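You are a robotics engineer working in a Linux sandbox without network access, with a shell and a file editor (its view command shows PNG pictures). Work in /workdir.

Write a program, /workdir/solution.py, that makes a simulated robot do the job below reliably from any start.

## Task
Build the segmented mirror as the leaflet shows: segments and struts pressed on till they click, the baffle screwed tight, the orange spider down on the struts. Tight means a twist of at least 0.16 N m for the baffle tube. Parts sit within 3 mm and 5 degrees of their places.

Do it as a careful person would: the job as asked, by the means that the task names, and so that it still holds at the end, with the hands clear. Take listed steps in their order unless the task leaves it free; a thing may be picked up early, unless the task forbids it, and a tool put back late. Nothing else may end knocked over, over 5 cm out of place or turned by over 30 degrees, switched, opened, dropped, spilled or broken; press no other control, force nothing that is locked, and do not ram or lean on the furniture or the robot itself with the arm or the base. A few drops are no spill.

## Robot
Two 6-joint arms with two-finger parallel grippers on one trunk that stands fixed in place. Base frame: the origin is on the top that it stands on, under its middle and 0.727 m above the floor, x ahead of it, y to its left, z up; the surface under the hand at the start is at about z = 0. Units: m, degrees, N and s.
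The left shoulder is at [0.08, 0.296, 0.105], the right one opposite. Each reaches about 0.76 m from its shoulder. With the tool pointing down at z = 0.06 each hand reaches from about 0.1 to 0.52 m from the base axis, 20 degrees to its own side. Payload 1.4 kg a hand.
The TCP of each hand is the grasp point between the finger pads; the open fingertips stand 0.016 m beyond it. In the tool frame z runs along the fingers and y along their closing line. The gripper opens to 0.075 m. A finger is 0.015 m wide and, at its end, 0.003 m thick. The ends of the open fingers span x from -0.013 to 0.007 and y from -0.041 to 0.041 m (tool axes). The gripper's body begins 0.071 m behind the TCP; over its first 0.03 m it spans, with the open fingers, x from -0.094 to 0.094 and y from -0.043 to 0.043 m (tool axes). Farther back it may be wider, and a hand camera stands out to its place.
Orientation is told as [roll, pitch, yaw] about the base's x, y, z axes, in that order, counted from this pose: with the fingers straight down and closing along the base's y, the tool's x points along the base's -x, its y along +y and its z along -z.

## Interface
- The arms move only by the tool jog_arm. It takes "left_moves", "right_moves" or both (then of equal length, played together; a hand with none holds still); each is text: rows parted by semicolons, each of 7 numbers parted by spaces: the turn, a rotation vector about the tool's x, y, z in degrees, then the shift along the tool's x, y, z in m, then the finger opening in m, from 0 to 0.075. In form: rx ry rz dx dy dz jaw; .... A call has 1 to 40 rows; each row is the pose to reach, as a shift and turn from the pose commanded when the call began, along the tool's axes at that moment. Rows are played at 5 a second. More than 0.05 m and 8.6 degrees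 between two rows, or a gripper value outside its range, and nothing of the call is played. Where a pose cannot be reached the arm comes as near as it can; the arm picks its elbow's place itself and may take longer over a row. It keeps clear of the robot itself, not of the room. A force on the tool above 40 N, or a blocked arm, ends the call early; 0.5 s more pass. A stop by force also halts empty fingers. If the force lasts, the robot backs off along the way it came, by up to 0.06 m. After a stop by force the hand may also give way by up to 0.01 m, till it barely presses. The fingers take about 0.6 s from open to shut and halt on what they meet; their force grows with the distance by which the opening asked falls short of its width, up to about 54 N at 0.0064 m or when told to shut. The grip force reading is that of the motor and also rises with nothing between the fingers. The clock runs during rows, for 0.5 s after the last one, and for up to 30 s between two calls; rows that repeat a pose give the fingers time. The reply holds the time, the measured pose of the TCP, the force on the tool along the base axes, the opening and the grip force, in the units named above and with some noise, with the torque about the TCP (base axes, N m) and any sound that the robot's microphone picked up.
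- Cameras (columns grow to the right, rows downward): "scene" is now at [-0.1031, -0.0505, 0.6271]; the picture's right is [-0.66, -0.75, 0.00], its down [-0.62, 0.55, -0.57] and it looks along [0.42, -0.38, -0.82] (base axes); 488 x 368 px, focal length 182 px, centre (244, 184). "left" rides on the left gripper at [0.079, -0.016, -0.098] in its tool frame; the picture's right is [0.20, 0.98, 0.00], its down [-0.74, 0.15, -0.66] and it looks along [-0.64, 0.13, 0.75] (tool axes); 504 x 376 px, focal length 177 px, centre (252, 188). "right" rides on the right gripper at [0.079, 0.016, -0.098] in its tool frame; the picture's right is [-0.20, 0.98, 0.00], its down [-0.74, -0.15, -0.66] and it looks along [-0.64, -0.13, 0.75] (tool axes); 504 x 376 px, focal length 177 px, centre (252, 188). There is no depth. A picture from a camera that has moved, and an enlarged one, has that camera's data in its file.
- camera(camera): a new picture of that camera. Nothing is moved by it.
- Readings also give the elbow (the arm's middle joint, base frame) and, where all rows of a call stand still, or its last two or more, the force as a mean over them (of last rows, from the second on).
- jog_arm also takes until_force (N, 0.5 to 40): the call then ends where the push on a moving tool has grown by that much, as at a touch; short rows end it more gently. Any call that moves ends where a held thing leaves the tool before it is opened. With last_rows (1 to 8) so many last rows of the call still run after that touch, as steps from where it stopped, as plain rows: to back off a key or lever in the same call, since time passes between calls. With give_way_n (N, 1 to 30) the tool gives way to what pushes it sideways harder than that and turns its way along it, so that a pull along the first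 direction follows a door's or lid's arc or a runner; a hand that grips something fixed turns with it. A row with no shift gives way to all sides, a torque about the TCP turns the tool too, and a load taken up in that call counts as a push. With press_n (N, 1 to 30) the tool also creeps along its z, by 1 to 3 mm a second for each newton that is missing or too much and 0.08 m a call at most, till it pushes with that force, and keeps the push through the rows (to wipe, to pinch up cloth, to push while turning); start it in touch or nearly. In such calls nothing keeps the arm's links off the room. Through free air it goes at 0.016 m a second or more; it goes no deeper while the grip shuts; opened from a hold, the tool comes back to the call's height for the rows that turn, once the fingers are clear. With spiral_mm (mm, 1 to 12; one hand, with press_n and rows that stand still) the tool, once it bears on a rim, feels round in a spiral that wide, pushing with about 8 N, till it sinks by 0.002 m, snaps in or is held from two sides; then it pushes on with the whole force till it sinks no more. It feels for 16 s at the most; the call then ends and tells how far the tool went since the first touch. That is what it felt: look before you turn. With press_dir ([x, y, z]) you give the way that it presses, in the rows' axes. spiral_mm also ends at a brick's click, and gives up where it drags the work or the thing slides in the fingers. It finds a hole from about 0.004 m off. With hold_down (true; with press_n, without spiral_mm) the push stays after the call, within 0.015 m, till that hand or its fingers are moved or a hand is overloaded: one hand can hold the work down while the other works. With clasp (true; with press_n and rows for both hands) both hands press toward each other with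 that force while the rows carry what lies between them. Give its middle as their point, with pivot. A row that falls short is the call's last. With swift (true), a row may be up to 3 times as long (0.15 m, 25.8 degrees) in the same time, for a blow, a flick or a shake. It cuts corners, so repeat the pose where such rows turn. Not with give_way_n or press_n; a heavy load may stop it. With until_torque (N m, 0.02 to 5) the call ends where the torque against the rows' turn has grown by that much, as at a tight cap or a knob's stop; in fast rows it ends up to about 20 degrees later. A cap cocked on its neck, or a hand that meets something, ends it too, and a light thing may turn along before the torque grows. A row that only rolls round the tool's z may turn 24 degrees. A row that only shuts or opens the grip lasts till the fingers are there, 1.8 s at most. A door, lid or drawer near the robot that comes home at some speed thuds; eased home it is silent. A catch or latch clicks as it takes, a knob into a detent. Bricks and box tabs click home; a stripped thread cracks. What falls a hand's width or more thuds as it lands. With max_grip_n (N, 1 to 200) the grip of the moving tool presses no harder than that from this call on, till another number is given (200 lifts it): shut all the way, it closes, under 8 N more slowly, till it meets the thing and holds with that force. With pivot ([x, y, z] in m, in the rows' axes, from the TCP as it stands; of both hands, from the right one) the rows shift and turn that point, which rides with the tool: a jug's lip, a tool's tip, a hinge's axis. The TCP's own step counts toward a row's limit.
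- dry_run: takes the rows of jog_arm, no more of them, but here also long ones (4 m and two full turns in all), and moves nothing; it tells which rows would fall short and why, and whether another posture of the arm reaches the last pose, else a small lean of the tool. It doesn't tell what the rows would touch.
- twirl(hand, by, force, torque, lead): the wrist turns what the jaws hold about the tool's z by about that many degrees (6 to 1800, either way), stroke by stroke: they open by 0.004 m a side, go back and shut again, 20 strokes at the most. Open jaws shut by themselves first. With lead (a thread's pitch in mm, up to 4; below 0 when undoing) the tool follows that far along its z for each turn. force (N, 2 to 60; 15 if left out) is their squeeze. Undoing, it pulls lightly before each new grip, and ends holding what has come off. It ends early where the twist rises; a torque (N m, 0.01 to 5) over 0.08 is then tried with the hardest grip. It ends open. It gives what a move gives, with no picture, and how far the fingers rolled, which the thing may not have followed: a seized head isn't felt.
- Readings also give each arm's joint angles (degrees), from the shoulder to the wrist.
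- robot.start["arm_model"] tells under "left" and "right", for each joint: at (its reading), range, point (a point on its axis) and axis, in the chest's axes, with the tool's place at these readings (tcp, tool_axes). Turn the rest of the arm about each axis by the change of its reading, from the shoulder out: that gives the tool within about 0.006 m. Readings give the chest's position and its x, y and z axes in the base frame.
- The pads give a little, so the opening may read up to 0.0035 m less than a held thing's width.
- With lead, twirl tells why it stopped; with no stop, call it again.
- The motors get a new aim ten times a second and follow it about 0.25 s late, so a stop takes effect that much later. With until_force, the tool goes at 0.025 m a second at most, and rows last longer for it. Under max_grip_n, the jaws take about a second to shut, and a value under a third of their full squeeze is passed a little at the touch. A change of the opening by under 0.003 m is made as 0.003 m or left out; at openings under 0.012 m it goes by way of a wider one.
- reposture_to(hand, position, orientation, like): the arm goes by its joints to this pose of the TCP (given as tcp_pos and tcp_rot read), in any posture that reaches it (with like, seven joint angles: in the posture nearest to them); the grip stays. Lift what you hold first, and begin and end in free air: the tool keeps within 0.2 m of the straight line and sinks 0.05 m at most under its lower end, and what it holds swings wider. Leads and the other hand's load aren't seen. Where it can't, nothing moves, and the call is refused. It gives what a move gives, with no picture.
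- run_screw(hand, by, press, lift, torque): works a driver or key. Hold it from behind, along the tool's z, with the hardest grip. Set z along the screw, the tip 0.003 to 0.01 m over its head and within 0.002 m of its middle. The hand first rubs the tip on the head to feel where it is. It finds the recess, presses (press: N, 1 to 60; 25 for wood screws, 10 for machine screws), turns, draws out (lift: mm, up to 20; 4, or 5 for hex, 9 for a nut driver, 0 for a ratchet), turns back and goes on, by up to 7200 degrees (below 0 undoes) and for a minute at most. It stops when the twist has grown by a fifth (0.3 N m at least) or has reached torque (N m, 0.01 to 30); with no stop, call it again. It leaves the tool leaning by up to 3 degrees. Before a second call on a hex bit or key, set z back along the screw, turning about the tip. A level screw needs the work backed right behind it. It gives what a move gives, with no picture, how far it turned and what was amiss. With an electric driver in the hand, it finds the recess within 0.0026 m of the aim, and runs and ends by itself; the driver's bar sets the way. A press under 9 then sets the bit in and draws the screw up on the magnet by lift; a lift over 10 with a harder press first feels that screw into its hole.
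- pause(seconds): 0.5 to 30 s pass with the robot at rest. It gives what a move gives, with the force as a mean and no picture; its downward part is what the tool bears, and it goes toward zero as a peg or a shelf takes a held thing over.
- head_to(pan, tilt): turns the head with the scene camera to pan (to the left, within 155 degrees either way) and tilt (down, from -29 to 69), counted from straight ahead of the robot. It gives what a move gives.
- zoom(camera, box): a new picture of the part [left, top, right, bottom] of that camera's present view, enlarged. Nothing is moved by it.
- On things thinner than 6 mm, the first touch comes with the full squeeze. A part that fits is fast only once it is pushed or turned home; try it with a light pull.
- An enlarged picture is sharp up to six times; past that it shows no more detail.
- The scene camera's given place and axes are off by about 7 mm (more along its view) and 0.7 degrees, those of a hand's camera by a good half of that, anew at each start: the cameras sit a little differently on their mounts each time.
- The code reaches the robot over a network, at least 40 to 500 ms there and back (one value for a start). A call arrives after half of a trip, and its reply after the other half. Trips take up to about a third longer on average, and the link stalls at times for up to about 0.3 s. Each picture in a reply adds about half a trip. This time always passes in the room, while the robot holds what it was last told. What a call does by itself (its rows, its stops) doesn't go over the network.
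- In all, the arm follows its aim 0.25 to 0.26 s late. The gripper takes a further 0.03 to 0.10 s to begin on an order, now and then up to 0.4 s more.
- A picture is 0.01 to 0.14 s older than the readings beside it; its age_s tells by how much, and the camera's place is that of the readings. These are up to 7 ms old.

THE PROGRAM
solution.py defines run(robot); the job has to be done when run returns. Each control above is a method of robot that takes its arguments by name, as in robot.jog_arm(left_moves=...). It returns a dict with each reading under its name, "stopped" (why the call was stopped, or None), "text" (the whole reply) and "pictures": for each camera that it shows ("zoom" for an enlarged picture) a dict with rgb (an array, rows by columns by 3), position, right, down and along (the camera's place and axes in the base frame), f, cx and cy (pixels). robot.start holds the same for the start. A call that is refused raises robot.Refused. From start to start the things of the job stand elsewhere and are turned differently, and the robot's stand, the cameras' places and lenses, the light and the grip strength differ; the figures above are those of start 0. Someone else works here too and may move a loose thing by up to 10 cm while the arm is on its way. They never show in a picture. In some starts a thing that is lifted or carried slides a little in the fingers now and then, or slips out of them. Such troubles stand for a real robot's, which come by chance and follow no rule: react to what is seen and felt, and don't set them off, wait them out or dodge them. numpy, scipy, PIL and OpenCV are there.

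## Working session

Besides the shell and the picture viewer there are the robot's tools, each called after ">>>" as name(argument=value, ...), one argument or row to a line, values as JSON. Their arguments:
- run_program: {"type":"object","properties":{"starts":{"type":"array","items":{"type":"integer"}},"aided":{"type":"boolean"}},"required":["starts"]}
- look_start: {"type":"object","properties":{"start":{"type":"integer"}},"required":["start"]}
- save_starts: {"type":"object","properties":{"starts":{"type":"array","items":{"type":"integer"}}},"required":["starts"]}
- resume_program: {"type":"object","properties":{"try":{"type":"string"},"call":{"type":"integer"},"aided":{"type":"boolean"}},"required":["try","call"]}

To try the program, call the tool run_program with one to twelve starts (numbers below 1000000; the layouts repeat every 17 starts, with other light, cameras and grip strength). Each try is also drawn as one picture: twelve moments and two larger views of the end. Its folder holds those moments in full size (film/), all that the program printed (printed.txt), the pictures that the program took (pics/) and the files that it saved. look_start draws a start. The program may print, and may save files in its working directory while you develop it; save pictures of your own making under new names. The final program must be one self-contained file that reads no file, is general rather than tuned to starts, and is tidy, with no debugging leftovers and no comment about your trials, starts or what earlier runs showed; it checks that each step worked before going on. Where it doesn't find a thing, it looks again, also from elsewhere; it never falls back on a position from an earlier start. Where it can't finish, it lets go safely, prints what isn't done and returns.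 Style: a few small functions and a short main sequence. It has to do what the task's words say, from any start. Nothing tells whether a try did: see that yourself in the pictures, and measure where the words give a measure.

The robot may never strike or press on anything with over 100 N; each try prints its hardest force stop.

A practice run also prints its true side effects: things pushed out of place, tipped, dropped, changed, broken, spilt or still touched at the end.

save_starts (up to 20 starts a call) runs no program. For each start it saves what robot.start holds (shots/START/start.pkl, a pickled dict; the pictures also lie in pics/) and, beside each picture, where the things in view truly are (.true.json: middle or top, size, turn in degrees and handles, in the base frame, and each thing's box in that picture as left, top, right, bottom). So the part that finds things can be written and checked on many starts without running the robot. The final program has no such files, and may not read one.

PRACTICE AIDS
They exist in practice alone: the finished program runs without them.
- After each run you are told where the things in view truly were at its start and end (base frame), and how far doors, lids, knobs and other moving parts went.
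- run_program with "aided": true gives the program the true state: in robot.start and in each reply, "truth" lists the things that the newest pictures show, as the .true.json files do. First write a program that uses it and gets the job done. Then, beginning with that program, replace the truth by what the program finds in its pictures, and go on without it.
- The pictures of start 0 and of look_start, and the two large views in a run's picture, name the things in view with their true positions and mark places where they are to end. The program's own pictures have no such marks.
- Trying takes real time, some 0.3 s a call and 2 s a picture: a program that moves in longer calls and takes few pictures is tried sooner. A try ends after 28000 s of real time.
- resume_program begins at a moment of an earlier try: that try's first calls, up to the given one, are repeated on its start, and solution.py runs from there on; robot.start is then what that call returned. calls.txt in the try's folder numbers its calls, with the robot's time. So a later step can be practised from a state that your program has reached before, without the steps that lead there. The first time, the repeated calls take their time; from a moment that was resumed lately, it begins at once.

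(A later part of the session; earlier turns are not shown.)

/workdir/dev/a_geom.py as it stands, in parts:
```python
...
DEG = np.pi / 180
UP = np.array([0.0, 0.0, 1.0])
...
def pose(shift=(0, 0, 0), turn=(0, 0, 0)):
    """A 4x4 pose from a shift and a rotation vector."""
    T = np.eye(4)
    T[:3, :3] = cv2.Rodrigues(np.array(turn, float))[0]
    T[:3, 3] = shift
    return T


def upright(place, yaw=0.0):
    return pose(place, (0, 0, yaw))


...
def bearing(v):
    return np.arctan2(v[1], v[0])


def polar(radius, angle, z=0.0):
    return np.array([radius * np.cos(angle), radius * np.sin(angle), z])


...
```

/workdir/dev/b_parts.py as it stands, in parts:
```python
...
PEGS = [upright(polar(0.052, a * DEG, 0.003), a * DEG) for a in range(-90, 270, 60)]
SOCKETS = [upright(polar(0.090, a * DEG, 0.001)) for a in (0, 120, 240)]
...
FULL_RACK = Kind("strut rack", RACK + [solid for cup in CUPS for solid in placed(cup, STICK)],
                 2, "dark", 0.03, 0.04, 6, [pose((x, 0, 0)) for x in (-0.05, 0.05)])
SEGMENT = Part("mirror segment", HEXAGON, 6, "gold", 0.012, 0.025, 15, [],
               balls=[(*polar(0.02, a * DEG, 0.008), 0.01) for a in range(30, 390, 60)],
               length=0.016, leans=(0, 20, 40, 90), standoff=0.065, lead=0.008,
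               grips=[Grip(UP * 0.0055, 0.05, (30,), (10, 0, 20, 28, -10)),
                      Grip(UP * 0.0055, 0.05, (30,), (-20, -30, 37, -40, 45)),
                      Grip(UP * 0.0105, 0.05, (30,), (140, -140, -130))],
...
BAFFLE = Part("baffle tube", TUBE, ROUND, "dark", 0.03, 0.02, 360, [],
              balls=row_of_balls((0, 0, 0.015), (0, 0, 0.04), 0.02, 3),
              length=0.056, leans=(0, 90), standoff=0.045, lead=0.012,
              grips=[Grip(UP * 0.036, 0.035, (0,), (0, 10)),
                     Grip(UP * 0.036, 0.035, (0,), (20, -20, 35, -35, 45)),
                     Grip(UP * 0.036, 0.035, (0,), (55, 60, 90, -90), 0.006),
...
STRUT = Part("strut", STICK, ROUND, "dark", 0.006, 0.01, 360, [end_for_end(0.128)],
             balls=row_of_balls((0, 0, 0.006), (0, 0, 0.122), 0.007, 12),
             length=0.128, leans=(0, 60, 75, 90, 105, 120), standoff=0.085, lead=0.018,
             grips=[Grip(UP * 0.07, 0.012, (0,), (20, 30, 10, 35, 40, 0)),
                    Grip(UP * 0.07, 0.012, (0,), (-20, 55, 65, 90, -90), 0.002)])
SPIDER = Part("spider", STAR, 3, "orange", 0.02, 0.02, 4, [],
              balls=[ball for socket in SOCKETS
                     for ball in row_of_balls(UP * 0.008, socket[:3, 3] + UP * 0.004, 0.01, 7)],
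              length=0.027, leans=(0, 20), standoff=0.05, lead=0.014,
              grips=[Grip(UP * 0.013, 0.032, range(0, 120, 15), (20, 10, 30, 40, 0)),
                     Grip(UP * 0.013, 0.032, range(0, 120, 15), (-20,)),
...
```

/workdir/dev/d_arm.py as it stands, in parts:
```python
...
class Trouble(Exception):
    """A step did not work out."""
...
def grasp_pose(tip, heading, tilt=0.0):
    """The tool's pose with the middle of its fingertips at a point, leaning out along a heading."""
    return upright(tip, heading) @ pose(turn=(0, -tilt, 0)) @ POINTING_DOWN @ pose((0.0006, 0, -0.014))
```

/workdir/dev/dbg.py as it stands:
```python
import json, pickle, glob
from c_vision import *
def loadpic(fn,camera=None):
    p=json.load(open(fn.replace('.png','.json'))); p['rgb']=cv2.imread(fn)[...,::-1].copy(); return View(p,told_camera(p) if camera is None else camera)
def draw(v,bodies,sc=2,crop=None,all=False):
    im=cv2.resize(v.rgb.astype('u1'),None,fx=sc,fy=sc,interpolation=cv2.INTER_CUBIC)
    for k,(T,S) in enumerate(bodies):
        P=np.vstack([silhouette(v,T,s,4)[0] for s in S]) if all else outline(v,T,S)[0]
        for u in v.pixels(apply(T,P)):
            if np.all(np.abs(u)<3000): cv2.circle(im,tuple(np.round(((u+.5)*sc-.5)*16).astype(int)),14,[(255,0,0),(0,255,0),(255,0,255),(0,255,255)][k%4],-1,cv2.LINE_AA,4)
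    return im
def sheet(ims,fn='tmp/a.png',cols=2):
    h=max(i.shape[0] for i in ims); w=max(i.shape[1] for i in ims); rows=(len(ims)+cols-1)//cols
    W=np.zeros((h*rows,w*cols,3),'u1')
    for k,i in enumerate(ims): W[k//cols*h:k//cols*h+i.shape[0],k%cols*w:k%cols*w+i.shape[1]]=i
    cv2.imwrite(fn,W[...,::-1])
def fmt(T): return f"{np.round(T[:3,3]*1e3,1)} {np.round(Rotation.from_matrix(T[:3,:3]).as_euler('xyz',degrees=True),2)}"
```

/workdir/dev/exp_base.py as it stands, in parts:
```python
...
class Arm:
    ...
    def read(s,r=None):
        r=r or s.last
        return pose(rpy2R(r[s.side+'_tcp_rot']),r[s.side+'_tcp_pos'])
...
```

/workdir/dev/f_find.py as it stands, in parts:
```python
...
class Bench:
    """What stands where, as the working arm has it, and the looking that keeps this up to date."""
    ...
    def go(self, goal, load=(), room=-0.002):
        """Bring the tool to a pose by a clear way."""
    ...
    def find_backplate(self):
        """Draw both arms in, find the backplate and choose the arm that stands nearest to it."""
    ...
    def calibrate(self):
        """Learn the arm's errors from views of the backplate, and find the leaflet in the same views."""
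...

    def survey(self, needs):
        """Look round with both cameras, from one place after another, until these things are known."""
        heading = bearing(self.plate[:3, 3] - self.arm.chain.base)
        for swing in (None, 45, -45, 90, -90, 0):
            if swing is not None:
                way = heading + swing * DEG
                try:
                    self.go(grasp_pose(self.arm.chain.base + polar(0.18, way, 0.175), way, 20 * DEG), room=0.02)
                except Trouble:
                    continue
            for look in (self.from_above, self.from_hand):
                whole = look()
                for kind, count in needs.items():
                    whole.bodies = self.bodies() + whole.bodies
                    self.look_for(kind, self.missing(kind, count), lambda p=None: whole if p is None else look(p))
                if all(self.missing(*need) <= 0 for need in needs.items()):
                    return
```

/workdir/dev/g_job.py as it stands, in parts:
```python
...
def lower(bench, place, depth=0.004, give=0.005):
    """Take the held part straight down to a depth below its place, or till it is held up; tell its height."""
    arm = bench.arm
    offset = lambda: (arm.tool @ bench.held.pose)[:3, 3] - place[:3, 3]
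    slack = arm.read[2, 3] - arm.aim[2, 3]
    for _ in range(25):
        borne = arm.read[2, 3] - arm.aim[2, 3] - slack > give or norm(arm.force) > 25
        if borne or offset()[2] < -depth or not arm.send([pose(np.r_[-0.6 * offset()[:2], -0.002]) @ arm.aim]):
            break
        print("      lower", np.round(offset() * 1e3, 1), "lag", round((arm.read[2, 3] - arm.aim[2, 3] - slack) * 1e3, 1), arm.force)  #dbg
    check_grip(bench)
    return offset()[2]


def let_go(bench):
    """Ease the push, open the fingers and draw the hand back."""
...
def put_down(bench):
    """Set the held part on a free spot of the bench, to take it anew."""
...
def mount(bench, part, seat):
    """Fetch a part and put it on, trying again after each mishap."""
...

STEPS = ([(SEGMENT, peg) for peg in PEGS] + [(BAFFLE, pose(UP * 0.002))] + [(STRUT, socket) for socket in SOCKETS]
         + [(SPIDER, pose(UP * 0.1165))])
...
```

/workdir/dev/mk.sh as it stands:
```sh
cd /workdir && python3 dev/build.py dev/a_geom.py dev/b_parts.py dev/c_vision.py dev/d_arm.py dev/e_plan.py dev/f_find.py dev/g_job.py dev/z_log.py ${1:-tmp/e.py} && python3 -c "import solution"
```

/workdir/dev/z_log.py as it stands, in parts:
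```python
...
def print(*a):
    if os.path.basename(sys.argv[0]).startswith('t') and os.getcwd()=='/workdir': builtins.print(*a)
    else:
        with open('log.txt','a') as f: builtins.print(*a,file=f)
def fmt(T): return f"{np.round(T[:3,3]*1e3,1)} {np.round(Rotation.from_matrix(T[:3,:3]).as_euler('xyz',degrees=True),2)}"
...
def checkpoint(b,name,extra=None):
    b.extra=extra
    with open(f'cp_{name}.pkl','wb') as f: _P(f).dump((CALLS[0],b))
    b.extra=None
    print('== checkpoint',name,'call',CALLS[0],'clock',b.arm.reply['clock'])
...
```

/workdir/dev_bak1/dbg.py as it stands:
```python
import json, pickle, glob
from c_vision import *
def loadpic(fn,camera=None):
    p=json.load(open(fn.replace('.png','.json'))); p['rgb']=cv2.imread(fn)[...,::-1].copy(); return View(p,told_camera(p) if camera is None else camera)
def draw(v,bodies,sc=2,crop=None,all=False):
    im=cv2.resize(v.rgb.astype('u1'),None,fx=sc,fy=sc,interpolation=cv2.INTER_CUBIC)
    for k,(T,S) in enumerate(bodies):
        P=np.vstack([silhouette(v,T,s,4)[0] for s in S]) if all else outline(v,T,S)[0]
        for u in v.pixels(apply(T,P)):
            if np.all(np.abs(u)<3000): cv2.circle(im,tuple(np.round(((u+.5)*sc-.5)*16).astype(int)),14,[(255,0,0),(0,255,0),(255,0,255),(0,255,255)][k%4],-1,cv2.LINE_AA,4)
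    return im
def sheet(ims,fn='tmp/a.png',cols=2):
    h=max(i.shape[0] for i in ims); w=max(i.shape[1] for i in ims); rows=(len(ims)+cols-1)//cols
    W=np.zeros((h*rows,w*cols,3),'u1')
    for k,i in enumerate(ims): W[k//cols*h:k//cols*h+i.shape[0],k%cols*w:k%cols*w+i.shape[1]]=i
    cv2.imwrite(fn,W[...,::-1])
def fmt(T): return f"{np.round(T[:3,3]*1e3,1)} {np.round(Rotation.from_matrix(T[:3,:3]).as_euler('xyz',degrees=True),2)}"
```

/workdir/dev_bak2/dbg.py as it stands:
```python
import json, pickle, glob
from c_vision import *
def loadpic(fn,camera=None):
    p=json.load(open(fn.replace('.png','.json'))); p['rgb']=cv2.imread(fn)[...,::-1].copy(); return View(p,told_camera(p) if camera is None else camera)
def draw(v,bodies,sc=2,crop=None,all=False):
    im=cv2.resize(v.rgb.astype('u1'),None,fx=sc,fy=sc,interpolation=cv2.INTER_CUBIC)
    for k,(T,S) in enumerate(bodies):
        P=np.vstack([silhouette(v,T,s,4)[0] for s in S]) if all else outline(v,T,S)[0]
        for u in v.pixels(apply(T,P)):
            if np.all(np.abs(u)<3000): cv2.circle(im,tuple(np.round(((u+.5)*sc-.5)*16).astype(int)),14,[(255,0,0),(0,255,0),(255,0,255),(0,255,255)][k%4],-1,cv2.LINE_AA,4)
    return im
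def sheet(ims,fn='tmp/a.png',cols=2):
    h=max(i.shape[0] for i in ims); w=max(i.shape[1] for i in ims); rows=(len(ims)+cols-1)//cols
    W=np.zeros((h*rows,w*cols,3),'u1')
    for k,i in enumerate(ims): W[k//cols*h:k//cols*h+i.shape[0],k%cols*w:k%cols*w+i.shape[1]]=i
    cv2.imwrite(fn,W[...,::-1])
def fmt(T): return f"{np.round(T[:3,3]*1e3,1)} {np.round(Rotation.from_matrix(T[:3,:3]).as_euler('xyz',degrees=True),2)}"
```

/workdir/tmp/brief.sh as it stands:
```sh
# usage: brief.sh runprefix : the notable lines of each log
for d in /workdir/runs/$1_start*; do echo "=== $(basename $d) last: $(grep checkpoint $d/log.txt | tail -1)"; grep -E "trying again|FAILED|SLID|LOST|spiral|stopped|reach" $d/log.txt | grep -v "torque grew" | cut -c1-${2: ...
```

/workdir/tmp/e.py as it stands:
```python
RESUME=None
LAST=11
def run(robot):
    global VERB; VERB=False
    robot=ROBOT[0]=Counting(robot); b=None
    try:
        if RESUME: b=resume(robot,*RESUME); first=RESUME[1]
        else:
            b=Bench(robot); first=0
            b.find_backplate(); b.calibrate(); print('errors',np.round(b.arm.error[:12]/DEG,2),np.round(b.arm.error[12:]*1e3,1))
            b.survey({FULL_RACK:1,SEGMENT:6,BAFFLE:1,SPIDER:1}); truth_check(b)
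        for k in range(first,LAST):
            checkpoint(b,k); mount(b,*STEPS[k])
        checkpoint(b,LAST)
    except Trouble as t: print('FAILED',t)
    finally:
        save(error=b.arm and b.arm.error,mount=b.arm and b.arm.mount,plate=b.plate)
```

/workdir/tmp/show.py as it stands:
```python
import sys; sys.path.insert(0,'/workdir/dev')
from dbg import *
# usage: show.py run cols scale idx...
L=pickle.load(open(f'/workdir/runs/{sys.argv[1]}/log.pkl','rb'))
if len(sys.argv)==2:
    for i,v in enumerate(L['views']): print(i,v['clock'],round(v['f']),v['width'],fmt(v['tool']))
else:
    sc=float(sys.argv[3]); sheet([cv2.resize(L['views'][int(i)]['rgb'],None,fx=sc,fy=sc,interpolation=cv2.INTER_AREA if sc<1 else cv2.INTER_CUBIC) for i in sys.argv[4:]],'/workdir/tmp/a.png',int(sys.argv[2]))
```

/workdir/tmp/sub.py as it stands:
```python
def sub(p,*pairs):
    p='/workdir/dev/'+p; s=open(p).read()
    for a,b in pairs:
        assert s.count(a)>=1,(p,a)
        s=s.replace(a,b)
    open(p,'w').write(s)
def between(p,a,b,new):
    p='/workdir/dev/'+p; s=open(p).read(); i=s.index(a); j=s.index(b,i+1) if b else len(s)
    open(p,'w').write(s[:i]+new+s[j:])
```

```bash
cd /workdir/tmp && cat > p.py <<'E'
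from sub import *
between('g_job.py','STEPS = (',None,'''def stand_clear(bench):
    """Set down whatever is still held, and draw the hand back from the mirror."""
    arm = bench.arm
    if bench.held:
        try:
            put_down(bench)
        except Trouble:
            if bench.held:
                lower(bench, upright((arm.tool @ bench.held.pose)[:3, 3] * (1, 1, 0)), 0.02)
                let_go(bench)
    for swing in (0, 30, -30, 60, -60):
        if bench.step_back(swing):
            return


STEPS = ([(SEGMENT, peg) for peg in PEGS] + [(BAFFLE, pose(UP * 0.002))] + [(STRUT, socket) for socket in SOCKETS]
         + [(SPIDER, pose(UP * 0.1165))])
OFFSET = (0, 0, 0)  #dbg
''')
between('f_find.py','    def survey(self, needs):','            for look in (self.from_above','''    def step_back(self, swing):
        """Draw the hand in and up, swung by so many degrees from the backplate; tell whether it got there."""
        heading = bearing(self.plate[:3, 3] - self.arm.chain.base) + swing * DEG
        for radius in (0.18, 0.25):
            try:
                self.go(grasp_pose(self.arm.chain.base + polar(radius, heading, 0.175), heading, 20 * DEG), room=0.015)
            except Trouble:
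                continue
            return True
        return False

    def survey(self, needs):
        """Look round with both cameras, from one place after another, until these things are known."""
        for swing in (None, 45, -45, 90, -90, 20, -20, 0):
            if swing is not None and not self.step_back(swing):
                continue
''')
sub('g_job.py',('''    slack = arm.read[2, 3] - arm.aim[2, 3]
    for _ in range(25):''','''    slack = arm.read[2, 3] - arm.aim[2, 3]
    for _ in range(100):'''))
E
python3 p.py; cd ..; cat > dev/h_run.py <<'E'
def run(robot):
    bench, steps = Bench(robot), list(STEPS)
    try:
        bench.find_backplate()
        bench.calibrate()
        bench.survey({FULL_RACK: 1, SEGMENT: 6, BAFFLE: 1, SPIDER: 1})
        if bench.rack is None:
            raise Trouble("the strut rack was not found")
        while steps:
            mount(bench, *steps[0])
            steps.pop(0)
        print("The mirror is built.")
    except (Trouble, robot.Refused) as trouble:
        print(f"Stopped: {trouble}. Not done:", ", ".join(part.name for part, _ in steps))
    if bench.arm:
        try:
            stand_clear(bench)
        except (Trouble, robot.Refused) as trouble:
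            print(f"The hand is not clear: {trouble}.")
E
python3 - <<'E'
s=open('/workdir/tmp/e.py').read()
s=s.replace("        checkpoint(b,LAST)\n","        checkpoint(b,LAST); stand_clear(b); print('parked',fmt(b.arm.tool))\n")
open('/workdir/tmp/e.py','w').write(s)
E
sh dev/mk.sh
```

```text
(no output)
```

>>> run_program(
  starts=[5,22,24,29,33,38],
  aided=true,
)

```text
start 5: the program crashed; ended at 711 s after 480 calls; force stops 0; side effects: sm spider is still touched; picture: runs/027_start5/film.png
truly, at the start (base frame, m): secondary mirror spider middle [0.596, 0.358, 0.014], turned 98.0 degrees; mirror segment middle [0.103, 0.162, 0.008], turned -139.0 degrees; mirror segment middle [0.425, 0.162, 0.008], turned -42.0 degrees; mirror segment middle [0.298, -0.048, 0.008], turned 104.0 degrees; mirror segment middle [0.23, 0.198, 0.008], turned 28.0 degrees; mirror segment middle [0.34, 0.103, 0.008], turned -43.0 degrees; mirror segment middle [0.258, 0.045, 0.008], turned 154.0 degrees; baffle tube middle [0.392, 0.516, 0.028], turned -89.0 degrees; carbon strut middle [0.47, 0.442, 0.069], turned 45.0 degrees; carbon strut middle [0.506, 0.477, 0.069], turned 45.0 degrees; carbon strut middle [0.541, 0.513, 0.069], turned 45.0 degrees; leaflet middle [0.224, 0.578, 0.133], turned 48.0 degrees
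truly, at the end (base frame, m): secondary mirror spider middle [0.266, 0.19, 0.049], turned 48.0 degrees; mirror segment middle [0.375, 0.326, 0.04], turned -15.0 degrees; mirror segment middle [0.275, 0.353, 0.04], turned -15.0 degrees; mirror segment middle [0.312, 0.39, 0.04], turned 165.0 degrees; mirror segment middle [0.339, 0.289, 0.04], turned 45.0 degrees; mirror segment middle [0.288, 0.303, 0.04], turned -75.0 degrees; mirror segment middle [0.362, 0.376, 0.04], turned -135.0 degrees; baffle tube middle [0.325, 0.339, 0.056], turned -153.0 degrees; carbon strut middle [0.262, 0.403, 0.094], turned 45.0 degrees; carbon strut middle [0.302, 0.252, 0.094], turned 1.0 degrees; carbon strut middle [0.412, 0.363, 0.094], turned 31.0 degrees; leaflet middle [0.224, 0.578, 0.133], turned 48.0 degrees
Traceback (most recent call last):
  File "solution.py", line 1588, in run
    checkpoint(b,k); mount(b,*STEPS[k])
                     ~~~~~^^^^^^^^^^^^^
  File "solution.py", line 1469, in mount
    put_down(bench)
    ~~~~~~~~^^^^^^^
  File "solution.py", line 1292, in put_down
    arm.settle(goal, held.pose[:3, 3], 0.001)
    ~~~~~~~~~~^^^^^^^^^^^^^^^^^^^^^^^^^^^^^^^
  File "solution.py", line 690, in settle
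    self.send([self.aim @ step] * 2)
    ~~~~~~~~~^^^^^^^^^^^^^^^^^^^^^^^
  File "solution.py", line 648, in send
    reply = self.note(self.robot.jog_arm(**{self.side + "_moves": text}, **options))
                      ~~~~~~~~~~~~~~~~~~^^^^^^^^^^^^^^^^^^^^^^^^^^^^^^^^^^^^^^^^^^^
  File "solution.py", line 1556, in g
    return f(**k)
Refused: row 1 steps farther than a row can; nothing moved

start 22: the program ran to its end; ended at 735 s after 493 calls; force stops 0; side effects: none; picture: runs/027_start22/film.png
truly, at the start (base frame, m): secondary mirror spider middle [0.596, 0.358, 0.014], turned 98.0 degrees; mirror segment middle [0.103, 0.162, 0.008], turned -139.0 degrees; mirror segment middle [0.425, 0.162, 0.008], turned -42.0 degrees; mirror segment middle [0.298, -0.048, 0.008], turned 104.0 degrees; mirror segment middle [0.23, 0.198, 0.008], turned 28.0 degrees; mirror segment middle [0.34, 0.103, 0.008], turned -43.0 degrees; mirror segment middle [0.258, 0.045, 0.008], turned 154.0 degrees; baffle tube middle [0.392, 0.516, 0.028], turned -89.0 degrees; carbon strut middle [0.47, 0.442, 0.069], turned 45.0 degrees; carbon strut middle [0.506, 0.477, 0.069], turned 45.0 degrees; carbon strut middle [0.541, 0.513, 0.069], turned 45.0 degrees; leaflet middle [0.224, 0.578, 0.133], turned 48.0 degrees
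truly, at the end (base frame, m): secondary mirror spider middle [0.31, 0.355, 0.159], turned 45.0 degrees; mirror segment middle [0.375, 0.326, 0.04], turned -15.0 degrees; mirror segment middle [0.275, 0.353, 0.04], turned -15.0 degrees; mirror segment middle [0.312, 0.39, 0.04], turned 165.0 degrees; mirror segment middle [0.339, 0.289, 0.04], turned -15.0 degrees; mirror segment middle [0.288, 0.303, 0.04], turned -75.0 degrees; mirror segment middle [0.362, 0.376, 0.04], turned -135.0 degrees; baffle tube middle [0.325, 0.339, 0.056], turned -146.0 degrees; carbon strut middle [0.262, 0.403, 0.094], turned 45.0 degrees; carbon strut middle [0.302, 0.252, 0.094], turned 0.0 degrees; carbon strut middle [0.412, 0.363, 0.094], turned 27.0 degrees; leaflet middle [0.224, 0.578, 0.133], turned 48.0 degrees; coil shield middle [-0.085, -0.184, 0.01], turned 45.0 degrees

start 24: the program ran to its end; ended at 775 s after 519 calls; force stops 0; side effects: none; picture: runs/027_start24/film.png
truly, at the start (base frame, m): secondary mirror spider middle [0.666, -0.573, 0.014], turned 16.0 degrees; mirror segment middle [0.368, -0.443, 0.008], turned -139.0 degrees; mirror segment middle [0.063, -0.093, 0.008], turned 151.0 degrees; mirror segment middle [0.193, -0.192, 0.008], turned 143.0 degrees; mirror segment middle [0.245, -0.119, 0.008], turned -142.0 degrees; mirror segment middle [0.183, -0.364, 0.008], turned -115.0 degrees; mirror segment middle [0.207, -0.047, 0.008], turned 128.0 degrees; baffle tube middle [0.457, -0.469, 0.028], turned -53.0 degrees; carbon strut middle [0.513, -0.4, 0.069], turned -45.0 degrees; carbon strut middle [0.548, -0.435, 0.069], turned -45.0 degrees; carbon strut middle [0.583, -0.47, 0.069], turned -45.0 degrees
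truly, at the end (base frame, m): secondary mirror spider middle [0.388, -0.248, 0.159], turned 75.0 degrees; mirror segment middle [0.46, -0.241, 0.04], turned -45.0 degrees; mirror segment middle [0.373, -0.218, 0.04], turned 135.0 degrees; mirror segment middle [0.36, -0.268, 0.04], turned -165.0 degrees; mirror segment middle [0.424, -0.204, 0.04], turned 135.0 degrees; mirror segment middle [0.397, -0.305, 0.04], turned -45.0 degrees; mirror segment middle [0.447, -0.291, 0.04], turned 75.0 degrees; baffle tube middle [0.41, -0.255, 0.056], turned -21.0 degrees; carbon strut middle [0.474, -0.191, 0.094], turned 0.0 degrees; carbon strut middle [0.323, -0.231, 0.094], turned -14.0 degrees; carbon strut middle [0.433, -0.341, 0.094], turned -31.0 degrees; leaflet middle [0.59, -0.146, 0.133], turned -46.0 degrees

start 29: the program ran to its end; ended at 911 s after 574 calls; force stops 0; side effects: none; picture: runs/027_start29/film.png
truly, at the start (base frame, m): secondary mirror spider middle [0.627, -0.657, 0.014], turned -131.0 degrees; mirror segment middle [0.26, -0.277, 0.008], turned -24.0 degrees; mirror segment middle [0.15, -0.213, 0.008], turned -104.0 degrees; mirror segment middle [0.35, -0.37, 0.008], turned 149.0 degrees; mirror segment middle [0.248, -0.163, 0.008], turned -24.0 degrees; mirror segment middle [0.286, -0.071, 0.008], turned -55.0 degrees; mirror segment middle [0.103, -0.028, 0.008], turned 69.0 degrees; baffle tube middle [0.443, -0.505, 0.028], turned -161.0 degrees; carbon strut middle [0.513, -0.4, 0.069], turned -45.0 degrees; carbon strut middle [0.548, -0.435, 0.069], turned -45.0 degrees; carbon strut middle [0.583, -0.47, 0.069], turned -45.0 degrees
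truly, at the end (base frame, m): secondary mirror spider middle [0.427, -0.239, 0.159], turned -45.0 degrees; mirror segment middle [0.373, -0.218, 0.04], turned -45.0 degrees; mirror segment middle [0.397, -0.305, 0.04], turned -105.0 degrees; mirror segment middle [0.424, -0.204, 0.04], turned 75.0 degrees; mirror segment middle [0.46, -0.241, 0.04], turned -45.0 degrees; mirror segment middle [0.447, -0.291, 0.04], turned -105.0 degrees; mirror segment middle [0.36, -0.268, 0.04], turned -45.0 degrees; baffle tube middle [0.41, -0.255, 0.056], turned 165.0 degrees; carbon strut middle [0.474, -0.191, 0.094], turned 0.0 degrees; carbon strut middle [0.323, -0.231, 0.094], turned 4.0 degrees; carbon strut middle [0.433, -0.341, 0.094], turned -31.0 degrees; leaflet middle [0.56, -0.128, 0.133], turned -45.0 degrees

start 33: the program ran to its end; ended at 360 s after 225 calls; force stops 0; side effects: none; picture: runs/027_start33/film.png
truly, at the start (base frame, m): secondary mirror spider middle [0.618, -0.625, 0.014], turned 81.0 degrees; mirror segment middle [0.376, -0.415, 0.008], turned -8.0 degrees; mirror segment middle [0.318, -0.064, 0.008], turned 23.0 degrees; mirror segment middle [0.25, -0.171, 0.008], turned -63.0 degrees; mirror segment middle [0.259, 0.02, 0.008], turned -104.0 degrees; mirror segment middle [0.204, -0.319, 0.008], turned 156.0 degrees; mirror segment middle [0.105, -0.1, 0.008], turned -158.0 degrees; baffle tube middle [0.395, -0.517, 0.028], turned -86.0 degrees; carbon strut middle [0.513, -0.4, 0.069], turned -45.0 degrees; carbon strut middle [0.548, -0.435, 0.069], turned -45.0 degrees; carbon strut middle [0.583, -0.47, 0.069], turned -45.0 degrees
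truly, at the end (base frame, m): secondary mirror spider middle [0.618, -0.625, 0.014], turned 81.0 degrees; mirror segment middle [0.373, -0.218, 0.04], turned 75.0 degrees; mirror segment middle [0.46, -0.241, 0.04], turned 15.0 degrees; mirror segment middle [0.447, -0.291, 0.04], turned -105.0 degrees; mirror segment middle [0.424, -0.204, 0.04], turned -165.0 degrees; mirror segment middle [0.114, -0.31, 0.008], turned 164.0 degrees; mirror segment middle [0.36, -0.268, 0.04], turned -165.0 degrees; carbon strut middle [0.513, -0.4, 0.069], turned -45.0 degrees; carbon strut middle [0.548, -0.435, 0.069], turned -45.0 degrees; carbon strut middle [0.583, -0.47, 0.069], turned -45.0 degrees; leaflet middle [0.611, -0.124, 0.133], turned -43.0 degrees

start 38: the program ran to its end; ended at 832 s after 565 calls; force stops 0; side effects: none; picture: runs/027_start38/film.png
truly, at the start (base frame, m): secondary mirror spider middle [0.469, -0.613, 0.014], turned -38.0 degrees; mirror segment middle [0.317, -0.38, 0.008], turned -120.0 degrees; mirror segment middle [0.363, -0.484, 0.008], turned 139.0 degrees; mirror segment middle [0.249, -0.102, 0.008], turned -60.0 degrees; mirror segment middle [0.285, -0.187, 0.008], turned 173.0 degrees; mirror segment middle [0.254, 0.029, 0.008], turned -49.0 degrees; mirror segment middle [0.148, -0.04, 0.008], turned -127.0 degrees; baffle tube middle [0.168, -0.178, 0.028], turned -80.0 degrees; carbon strut middle [0.513, -0.4, 0.069], turned -45.0 degrees; carbon strut middle [0.548, -0.435, 0.069], turned -45.0 degrees; carbon strut middle [0.583, -0.47, 0.069], turned -45.0 degrees; leaflet middle [0.54, -0.069, 0.133], turned -50.0 degrees
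truly, at the end (base frame, m): secondary mirror spider middle [0.426, -0.239, 0.159], turned -45.0 degrees; mirror segment middle [0.447, -0.291, 0.04], turned -105.0 degrees; mirror segment middle [0.36, -0.268, 0.04], turned -165.0 degrees; mirror segment middle [0.46, -0.241, 0.04], turned -45.0 degrees; mirror segment middle [0.397, -0.305, 0.04], turned -165.0 degrees; mirror segment middle [0.373, -0.218, 0.04], turned -45.0 degrees; mirror segment middle [0.424, -0.204, 0.04], turned 135.0 degrees; baffle tube middle [0.41, -0.255, 0.056], turned -103.0 degrees; carbon strut middle [0.474, -0.191, 0.094], turned 0.0 degrees; carbon strut middle [0.323, -0.231, 0.094], turned -19.0 degrees; carbon strut middle [0.433, -0.342, 0.094], turned -31.0 degrees; leaflet middle [0.54, -0.069, 0.133], turned -50.0 degrees; coil shield middle [-0.113, 0.156, 0.01], turned -45.0 degrees
```

```bash
cd /workdir; sh tmp/brief.sh 027 220 14; tail -22 runs/027_start5/log.txt | cut -c1-250
```

```text
=== 027_start22 last: == checkpoint 11 call 492 clock 731.4
   . 287.2 tool [107.3 157.8  76.5] [-0.09 -9.85 11.07] F [-0.6 -0.7  2.1] w 0.0645 0.1 ["left hand out of reach, approached as far as the arm can: row 3 (row 3: the arm would meet the robot's body; short by 0.012 m and 
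the hand was stopped on its way to the mirror segment; trying again
   . 299.8 tool [130.4 163.   60.4] [  -0.09   -9.74 -169.47] F [ 1.2 -0.2  1. ] w 0.0645 0.1 ["left hand out of reach, approached as far as the arm can: row 4 (row 4: the arm would meet the robot's body; short by 0.004 
the hand was stopped on its way to the mirror segment; trying again
   . 308.1 tool [118.2 162.8  72.9] [  -0.32   -0.19 -109.49] F [-0.2  1.7 -0.4] w 0.0645 0.1 ["left hand out of reach, approached as far as the arm can: row 3 (row 3: the arm would meet the robot's body; short by 0.01 m
the hand was stopped on its way to the mirror segment; trying again
   . 615.2 tool [310.5 254.  119.8] [ -0.15 -20.37 -14.34] F [-0.5  1.2  2.5] w 0.0109 50.4 ['the left tool went since the first touch: [-0.0003, 0.0, -0.0144]', 'stopped in row 3 (left hand): it sank and bears again, or
      spiral [-1.1  0.4  2.9] [-0.04 -0.36  0.48] ['chest axes: [[1.0, 0.0, 0.0], [0.0, 1.0, 0.0], [0.0, 0.0, 1.0]]', 'head pan, tilt: [16.9, 56.4]', 'stopped in row 3 (left hand): it sank and bears again, or is held fro
=== 027_start24 last: == checkpoint 11 call 518 clock 771.6
the mirror segment was not where it had been; trying again
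    held 3 [-0.1 -0.1  0.4] [ 0.01 -0.97 -0.05] 0.91 105 [74, 73, 65, 76] SLID
   . 673.3 tool [ 432.  -336.5  114.4] [ -3.2  -35.64   1.48] F [ 2.9 -2.4  3.1] w 0.0108 60.2 ['the right tool went since the first touch: [0.0007, 0.002, -0.0011]', 'heard: snap', 'stopped in row 3 (right hand): it san
      spiral [ 0.6 -0.9  0.4] [ 1.02  1.6  -0.5 ] ['head pan, tilt: [-27.9, 56.9]', 'heard: snap', 'stopped in row 3 (right hand): it sank and bears again, or is held from two sides; the commanded pose is now the measure
    held 1 [ 2.5 -0.1  3.4] [-0.1  -0.02  0.03] 0.94 211 [2, 195, 167, 149] SLID
=== 027_start29 last: == checkpoint 11 call 573 clock 907.0
    held 3 [-0.8 -0.1  0.3] [-0.03 21.3  -0.07] 0.94 172 [7, 9, 6, 128] SLID
   . 247.7 tool [ 248.  -279.5   52.3] [ -0.03 -19.95  66.96] F [-1.5 -0.6 -0.6] w 0.0 34.4 ['stopped in row 6 (right hand): the held thing left the tool; the commanded pose is now the measured one']
the mirror segment is not in the fingers; trying again
      LOST at [ 250.1 -275.1   32.3] [-0.02 -0.14 36.68] 0.0
    held 3 [-0.1 -0.1 -0. ] [ 0.01 -1.99  0.09] 0.92 78 [55, 53, 48, 57] SLID
    held 1 [-3.9 -1.  -1.8] [ 2.15 -0.39  0.12] 0.73 226 [77, 153, 142, 113] SLID
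=== 027_start33 last: == checkpoint seek1 call 213 clock 334.7
    held 3 [-0.2 -0.1  0.6] [ 0.14 -1.66  0.24] 0.87 90 [61, 61, 55, 63] SLID
the mirror segment was not where it had been; trying again
no mirror segment can be gripped; trying again
FAILED the mirror segment could not be put on
=== 027_start38 last: == checkpoint 11 call 564 clock 828.3
    held 1 [-4.   0.2  9.1] [-0.04  0.05  0.68] 0.94 139 [21, 89, 80, 75] SLID
    held 3 [-0.6 -0.2 -2.3] [ 0.6  -1.71 -0.19] 0.80 188 [94, 112, 107, 120] SLID
    held 3 [0.1 0.2 0.5] [ 0.1  -4.05  1.22] 0.85 200 [62, 76, 78, 137] SLID
=== 027_start5 last: == checkpoint 10 call 450 clock 667.0
   . 288.0 tool [106.2 158.4  75.8] [-0.21 -9.48 11.04] F [-1.  -2.6  1.2] w 0.0643 0.1 ["left hand out of reach, approached as far as the arm can: row 3 (row 3: the arm would meet the robot's body; short by 0.014 m and 
the hand was stopped on its way to the mirror segment; trying again
   . 300.7 tool [130.8 163.5  57.5] [  -0.14   -9.65 -168.97] F [-0.5  1.1  1.1] w 0.0643 0.0 ["left hand out of reach, approached as far as the arm can: row 5 (row 5: the arm would meet the robot's body; short by 0.005 
the hand was stopped on its way to the mirror segment; trying again
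   . 308.9 tool [118.3 161.2  72.7] [  -0.31   -0.29 -109.02] F [-0.1  0.4  0.9] w 0.0643 0.1 ["left hand out of reach, approached as far as the arm can: row 3 (row 3: the arm would meet the robot's body; short by 0.01 m
the hand was stopped on its way to the mirror segment; trying again
    held 3 [ 9.6  1.  20.3] [ -0.13 -34.08   0.2 ] 0.14 31 [2, 2, 2, 3] SLID
   . 701.0 tool [336.2 339.1 202.9] [ -1.4  -14.01 -30.74] F [-1.   0.4  0.2] w 0.0304 51.1 ['left hand out of reach, approached as far as the arm can: row 8 (row 8: joint 4 at its end (1 is at the shoulder); short by 0.
the spider was stopped on its way; trying again
   . 702.7 tool [336.4 339.  203.7] [ -1.39 -14.11 -30.74] F [-2.6  0.7 -3. ] w 0.0304 51.0 ['left hand out of reach, approached as far as the arm can: row 1 (row 1: joint 4 at its end (1 is at the shoulder); short by 0.
    held 3 [-3.4  0.2 -0.3] [  0.03 -32.69  -2.43] 0.27 58 [2, 2, 1, 11] SLID
   . 710.5 tool [296.9 173.9  67.4] [ -1.83  20.92 -34.59] F [ 0.6 -0.2  1. ] w 0.0304 51.1 ['left hand out of reach, approached as far as the arm can: row 8 (row 8: joint 4 at its end (1 is at the shoulder); short by 0.
    ~~~~~~~~~^^^^^^^^^^^^^^^^^^^^^^^
  File "solution.py", line 648, in send
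    reply = self.note(self.robot.jog_arm(**{self.side + "_moves": text}, **options))
                      ~~~~~~~~~~~~~~~~~~^^^^^^^^^^^^^^^^^^^^^^^^^^^^^^^^^^^^^^^^^^^
  File "solution.py", line 1556, in g
    return f(**k)
           ~~~~~~~~~~~~^^
Refused: row 1 steps farther than a row can; nothing moved
      lower [-0.1  0.5  2. ] lag -0.8 [2.9 0.6 0.5]
      lower [-0.1  0.   1.4] lag 0.5 [ 1.2 -0.7  5.7]
      lower [-0.1 -0.1  0.9] lag 2.0 [0.7 1.4 9.2]
      lower [ 0.  -0.3  0.6] lag 3.6 [-0.7  0.6 11.4]
      lower [ 0.6 -0.3  0.1] lag 5.1 [-2.7 -0.4 15.4]
   . 662.1 tool [420.1 359.3 114.7] [ -0.11 -30.49  15.98] F [-2.8 -0.1 16.5] w 0.0109 51.0 ['heard: snap']
      press [-2.8 -0.1 16.5] ['snap']
== checkpoint 10 call 450 clock 667.0
  choose spider [638.  365.2   0.2] [-0.68 -0.21 68.61] tilt 30 score 1.18
    locate [-4.5 -0.7  3.6] [ 0.68  0.21 -0.08] 0.84 220 0.99
    locate [ 0.2 -0.3  0.7] [-0.    0.   -0.03] 0.82 187 0.99
    held 1 [-1.6 -0.2  0.3] [ 0.25 -0.2  -0.44] 0.83 261 [208, 208, 196, 161] 
    held 1 [-1.4  0.4 -0.6] [-1.63 -0.    0.4 ] 0.12 30 [2, 4, 2, 2] 
      plate [ 2.1  3.  -0.5] [0.15 0.07 0.25] 0.08 27
    held 3 [ 9.6  1.  20.3] [ -0.13 -34.08   0.2 ] 0.14 31 [2, 2, 2, 3] SLID
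      plate [-0.7  0.4 -0.2] [ 0.26 -0.15  0.02] 0.8 310
   . 701.0 tool [336.2 339.1 202.9] [ -1.4  -14.01 -30.74] F [-1.   0.4  0.2] w 0.0304 51.1 ['left hand out of reach, approached as far as the arm can: row 8 (row 8: joint 4 at its end (1 is at the shoulder); short by 0.005 m and 4.0 degrees)']
the spider was stopped on its way; trying again
   . 702.7 tool [336.4 339.  203.7] [ -1.39 -14.11 -30.74] F [-2.6  0.7 -3. ] w 0.0304 51.0 ['left hand out of reach, approached as far as the arm can: row 1 (row 1: joint 4 at its end (1 is at the shoulder); short by 0.004 m and 0.0 degrees)']
  put_down [289.6 177.9   0. ] [ 0.  0. 12.]
    held 3 [-3.4  0.2 -0.3] [  0.03 -32.69  -2.43] 0.27 58 [2, 2, 1, 11] SLID
   . 710.5 tool [296.9 173.9  67.4] [ -1.83  20.92 -34.59] F [ 0.6 -0.2  1. ] w 0.0304 51.1 ['left hand out of reach, approached as far as the arm can: row 8 (row 8: joint 4 at its end (1 is at the shoulder); short by 0.002 m and 4.0 degrees)']
```

```bash
cd /workdir && python3 tmp/show.py 027_start5 | tail -8; tail -30 runs/027_start33/log.txt | cut -c1-200 | uniq; python3 tmp/show.py 027_start33 | tail -7; grep -n "" runs/027_start5/calls.txt | sed -n '462,474p' | cut -c1-200
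```

```text
74 646.6 218 0.0109 [419.8 360.3 144.6] [ 179.75   30.09 -164.68]
75 649.7 222 0.0109 [420.5 359.4 136.5] [ 179.83   29.86 -164.44]
76 671.0 213 0.0458 [607.2 354.5  72.1] [-179.4    30.68 -155.79]
77 675.3 177 0.0458 [618.3 352.6  52.1] [-179.97   29.71 -156.17]
78 688.0 211 0.0304 [626.3 359.1  65.1] [ 179.54   28.34 -156.55]
79 693.3 177 0.0304 [336.2 342.2 207. ] [179.1   31.36 150.45]
80 697.8 177 0.0304 [330.5 344.  196.2] [-177.79   29.74  150.93]
81 707.5 234 0.0304 [296.4 175.2  84.4] [-178.99   -4.24  146.68]
      lower [-0.9 -0.2  4.2] lag 0.7 [-0.1 -0.6  0.6]
      lower [-0.2 -0.   2.1] lag 0.6 [-1.6  0.2  1.1]
      lower [-0.3 -0.5  1.1] lag 1.6 [2.  1.  4.8]
      lower [-0.3 -0.3  0.5] lag 3.0 [ 2.7  1.6 10.5]
      lower [-0.5  0.4  0. ] lag 4.5 [ 0.6  0.4 14.6]
   . 310.5 tool [ 358.1 -265.9   50.5] [-0.98 -9.61 45.42] F [-1.4  0.9 15.3] w 0.0493 56.4 ['heard: snap']
      lower [-1.1 -0.6 -1. ] lag 5.5 [-1.4  0.9 15.3]
== checkpoint 5 call 204 clock 315.7
  choose mirror segment [ 205.2 -315.6    0. ] [-0.1  -0.04 36.56] tilt 10 score 0.8
    locate [  0.1 -25.   -0. ] [ 0.1   0.04 -4.  ] 0.0 0 0.01
== checkpoint seek1 call 213 clock 334.7
    fallen [ 109.4 -425.6   32.2] [ 32.85  21.52 177.46] 0.14 14 False
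    fallen [ 109.3 -431.3   19.6] [ -3.37  15.54 170.45] 0.18 17 False
    fallen [ 124.  -300.8   26.6] [48.58 78.58 61.34] 0.18 26 False
    fallen [ 114.8 -308.9    8.2] [ 1.55  0.58 44.29] 0.84 92 False
    fallen [ 114.8 -308.9    8.2] [ -1.43   1.28 -75.66] 0.85 93 False
    fallen [ 114.8 -308.9    8.1] [-0.16  0.55 44.15] 0.86 95 False
the mirror segment was not where it had been; trying again
no mirror segment can be gripped; trying again
FAILED the mirror segment could not be put on
39 293.4 338 0.0493 [ 359.8 -266.3   84.9] [-178.34   10.   -134.64]
40 295.9 347 0.0493 [ 358.6 -265.3   71.8] [-178.34    9.92 -134.45]
41 300.7 348 0.0493 [ 359.8 -264.1   63.2] [-178.84    9.84 -134.52]
42 320.7 423 0.0643 [ 198.3 -302.2   84.6] [179.4    9.81 126.71]
43 326.6 177 0.0643 [ 193.3 -332.3  127.4] [-179.78    9.76 -126.44]
44 330.6 177 0.0643 [ 178.4 -311.4  165.5] [179.64  10.14 174.01]
45 334.7 177 0.0643 [ 195.9 -296.7  126.3] [179.92   9.64 113.86]
462:462 682.7 s jog_arm
463:463 683.7 s jog_arm
464:464 684.8 s jog_arm
465:465 686.2 s jog_arm
466:466 688.0 s jog_arm
467:467 688.2 s zoom
468:468 693.3 s jog_arm
469:469 693.4 s camera
470:470 695.6 s jog_arm
471:471 696.6 s jog_arm
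472:472 697.8 s jog_arm
473:473 698.0 s camera
474:474 701.0 s jog_arm
```

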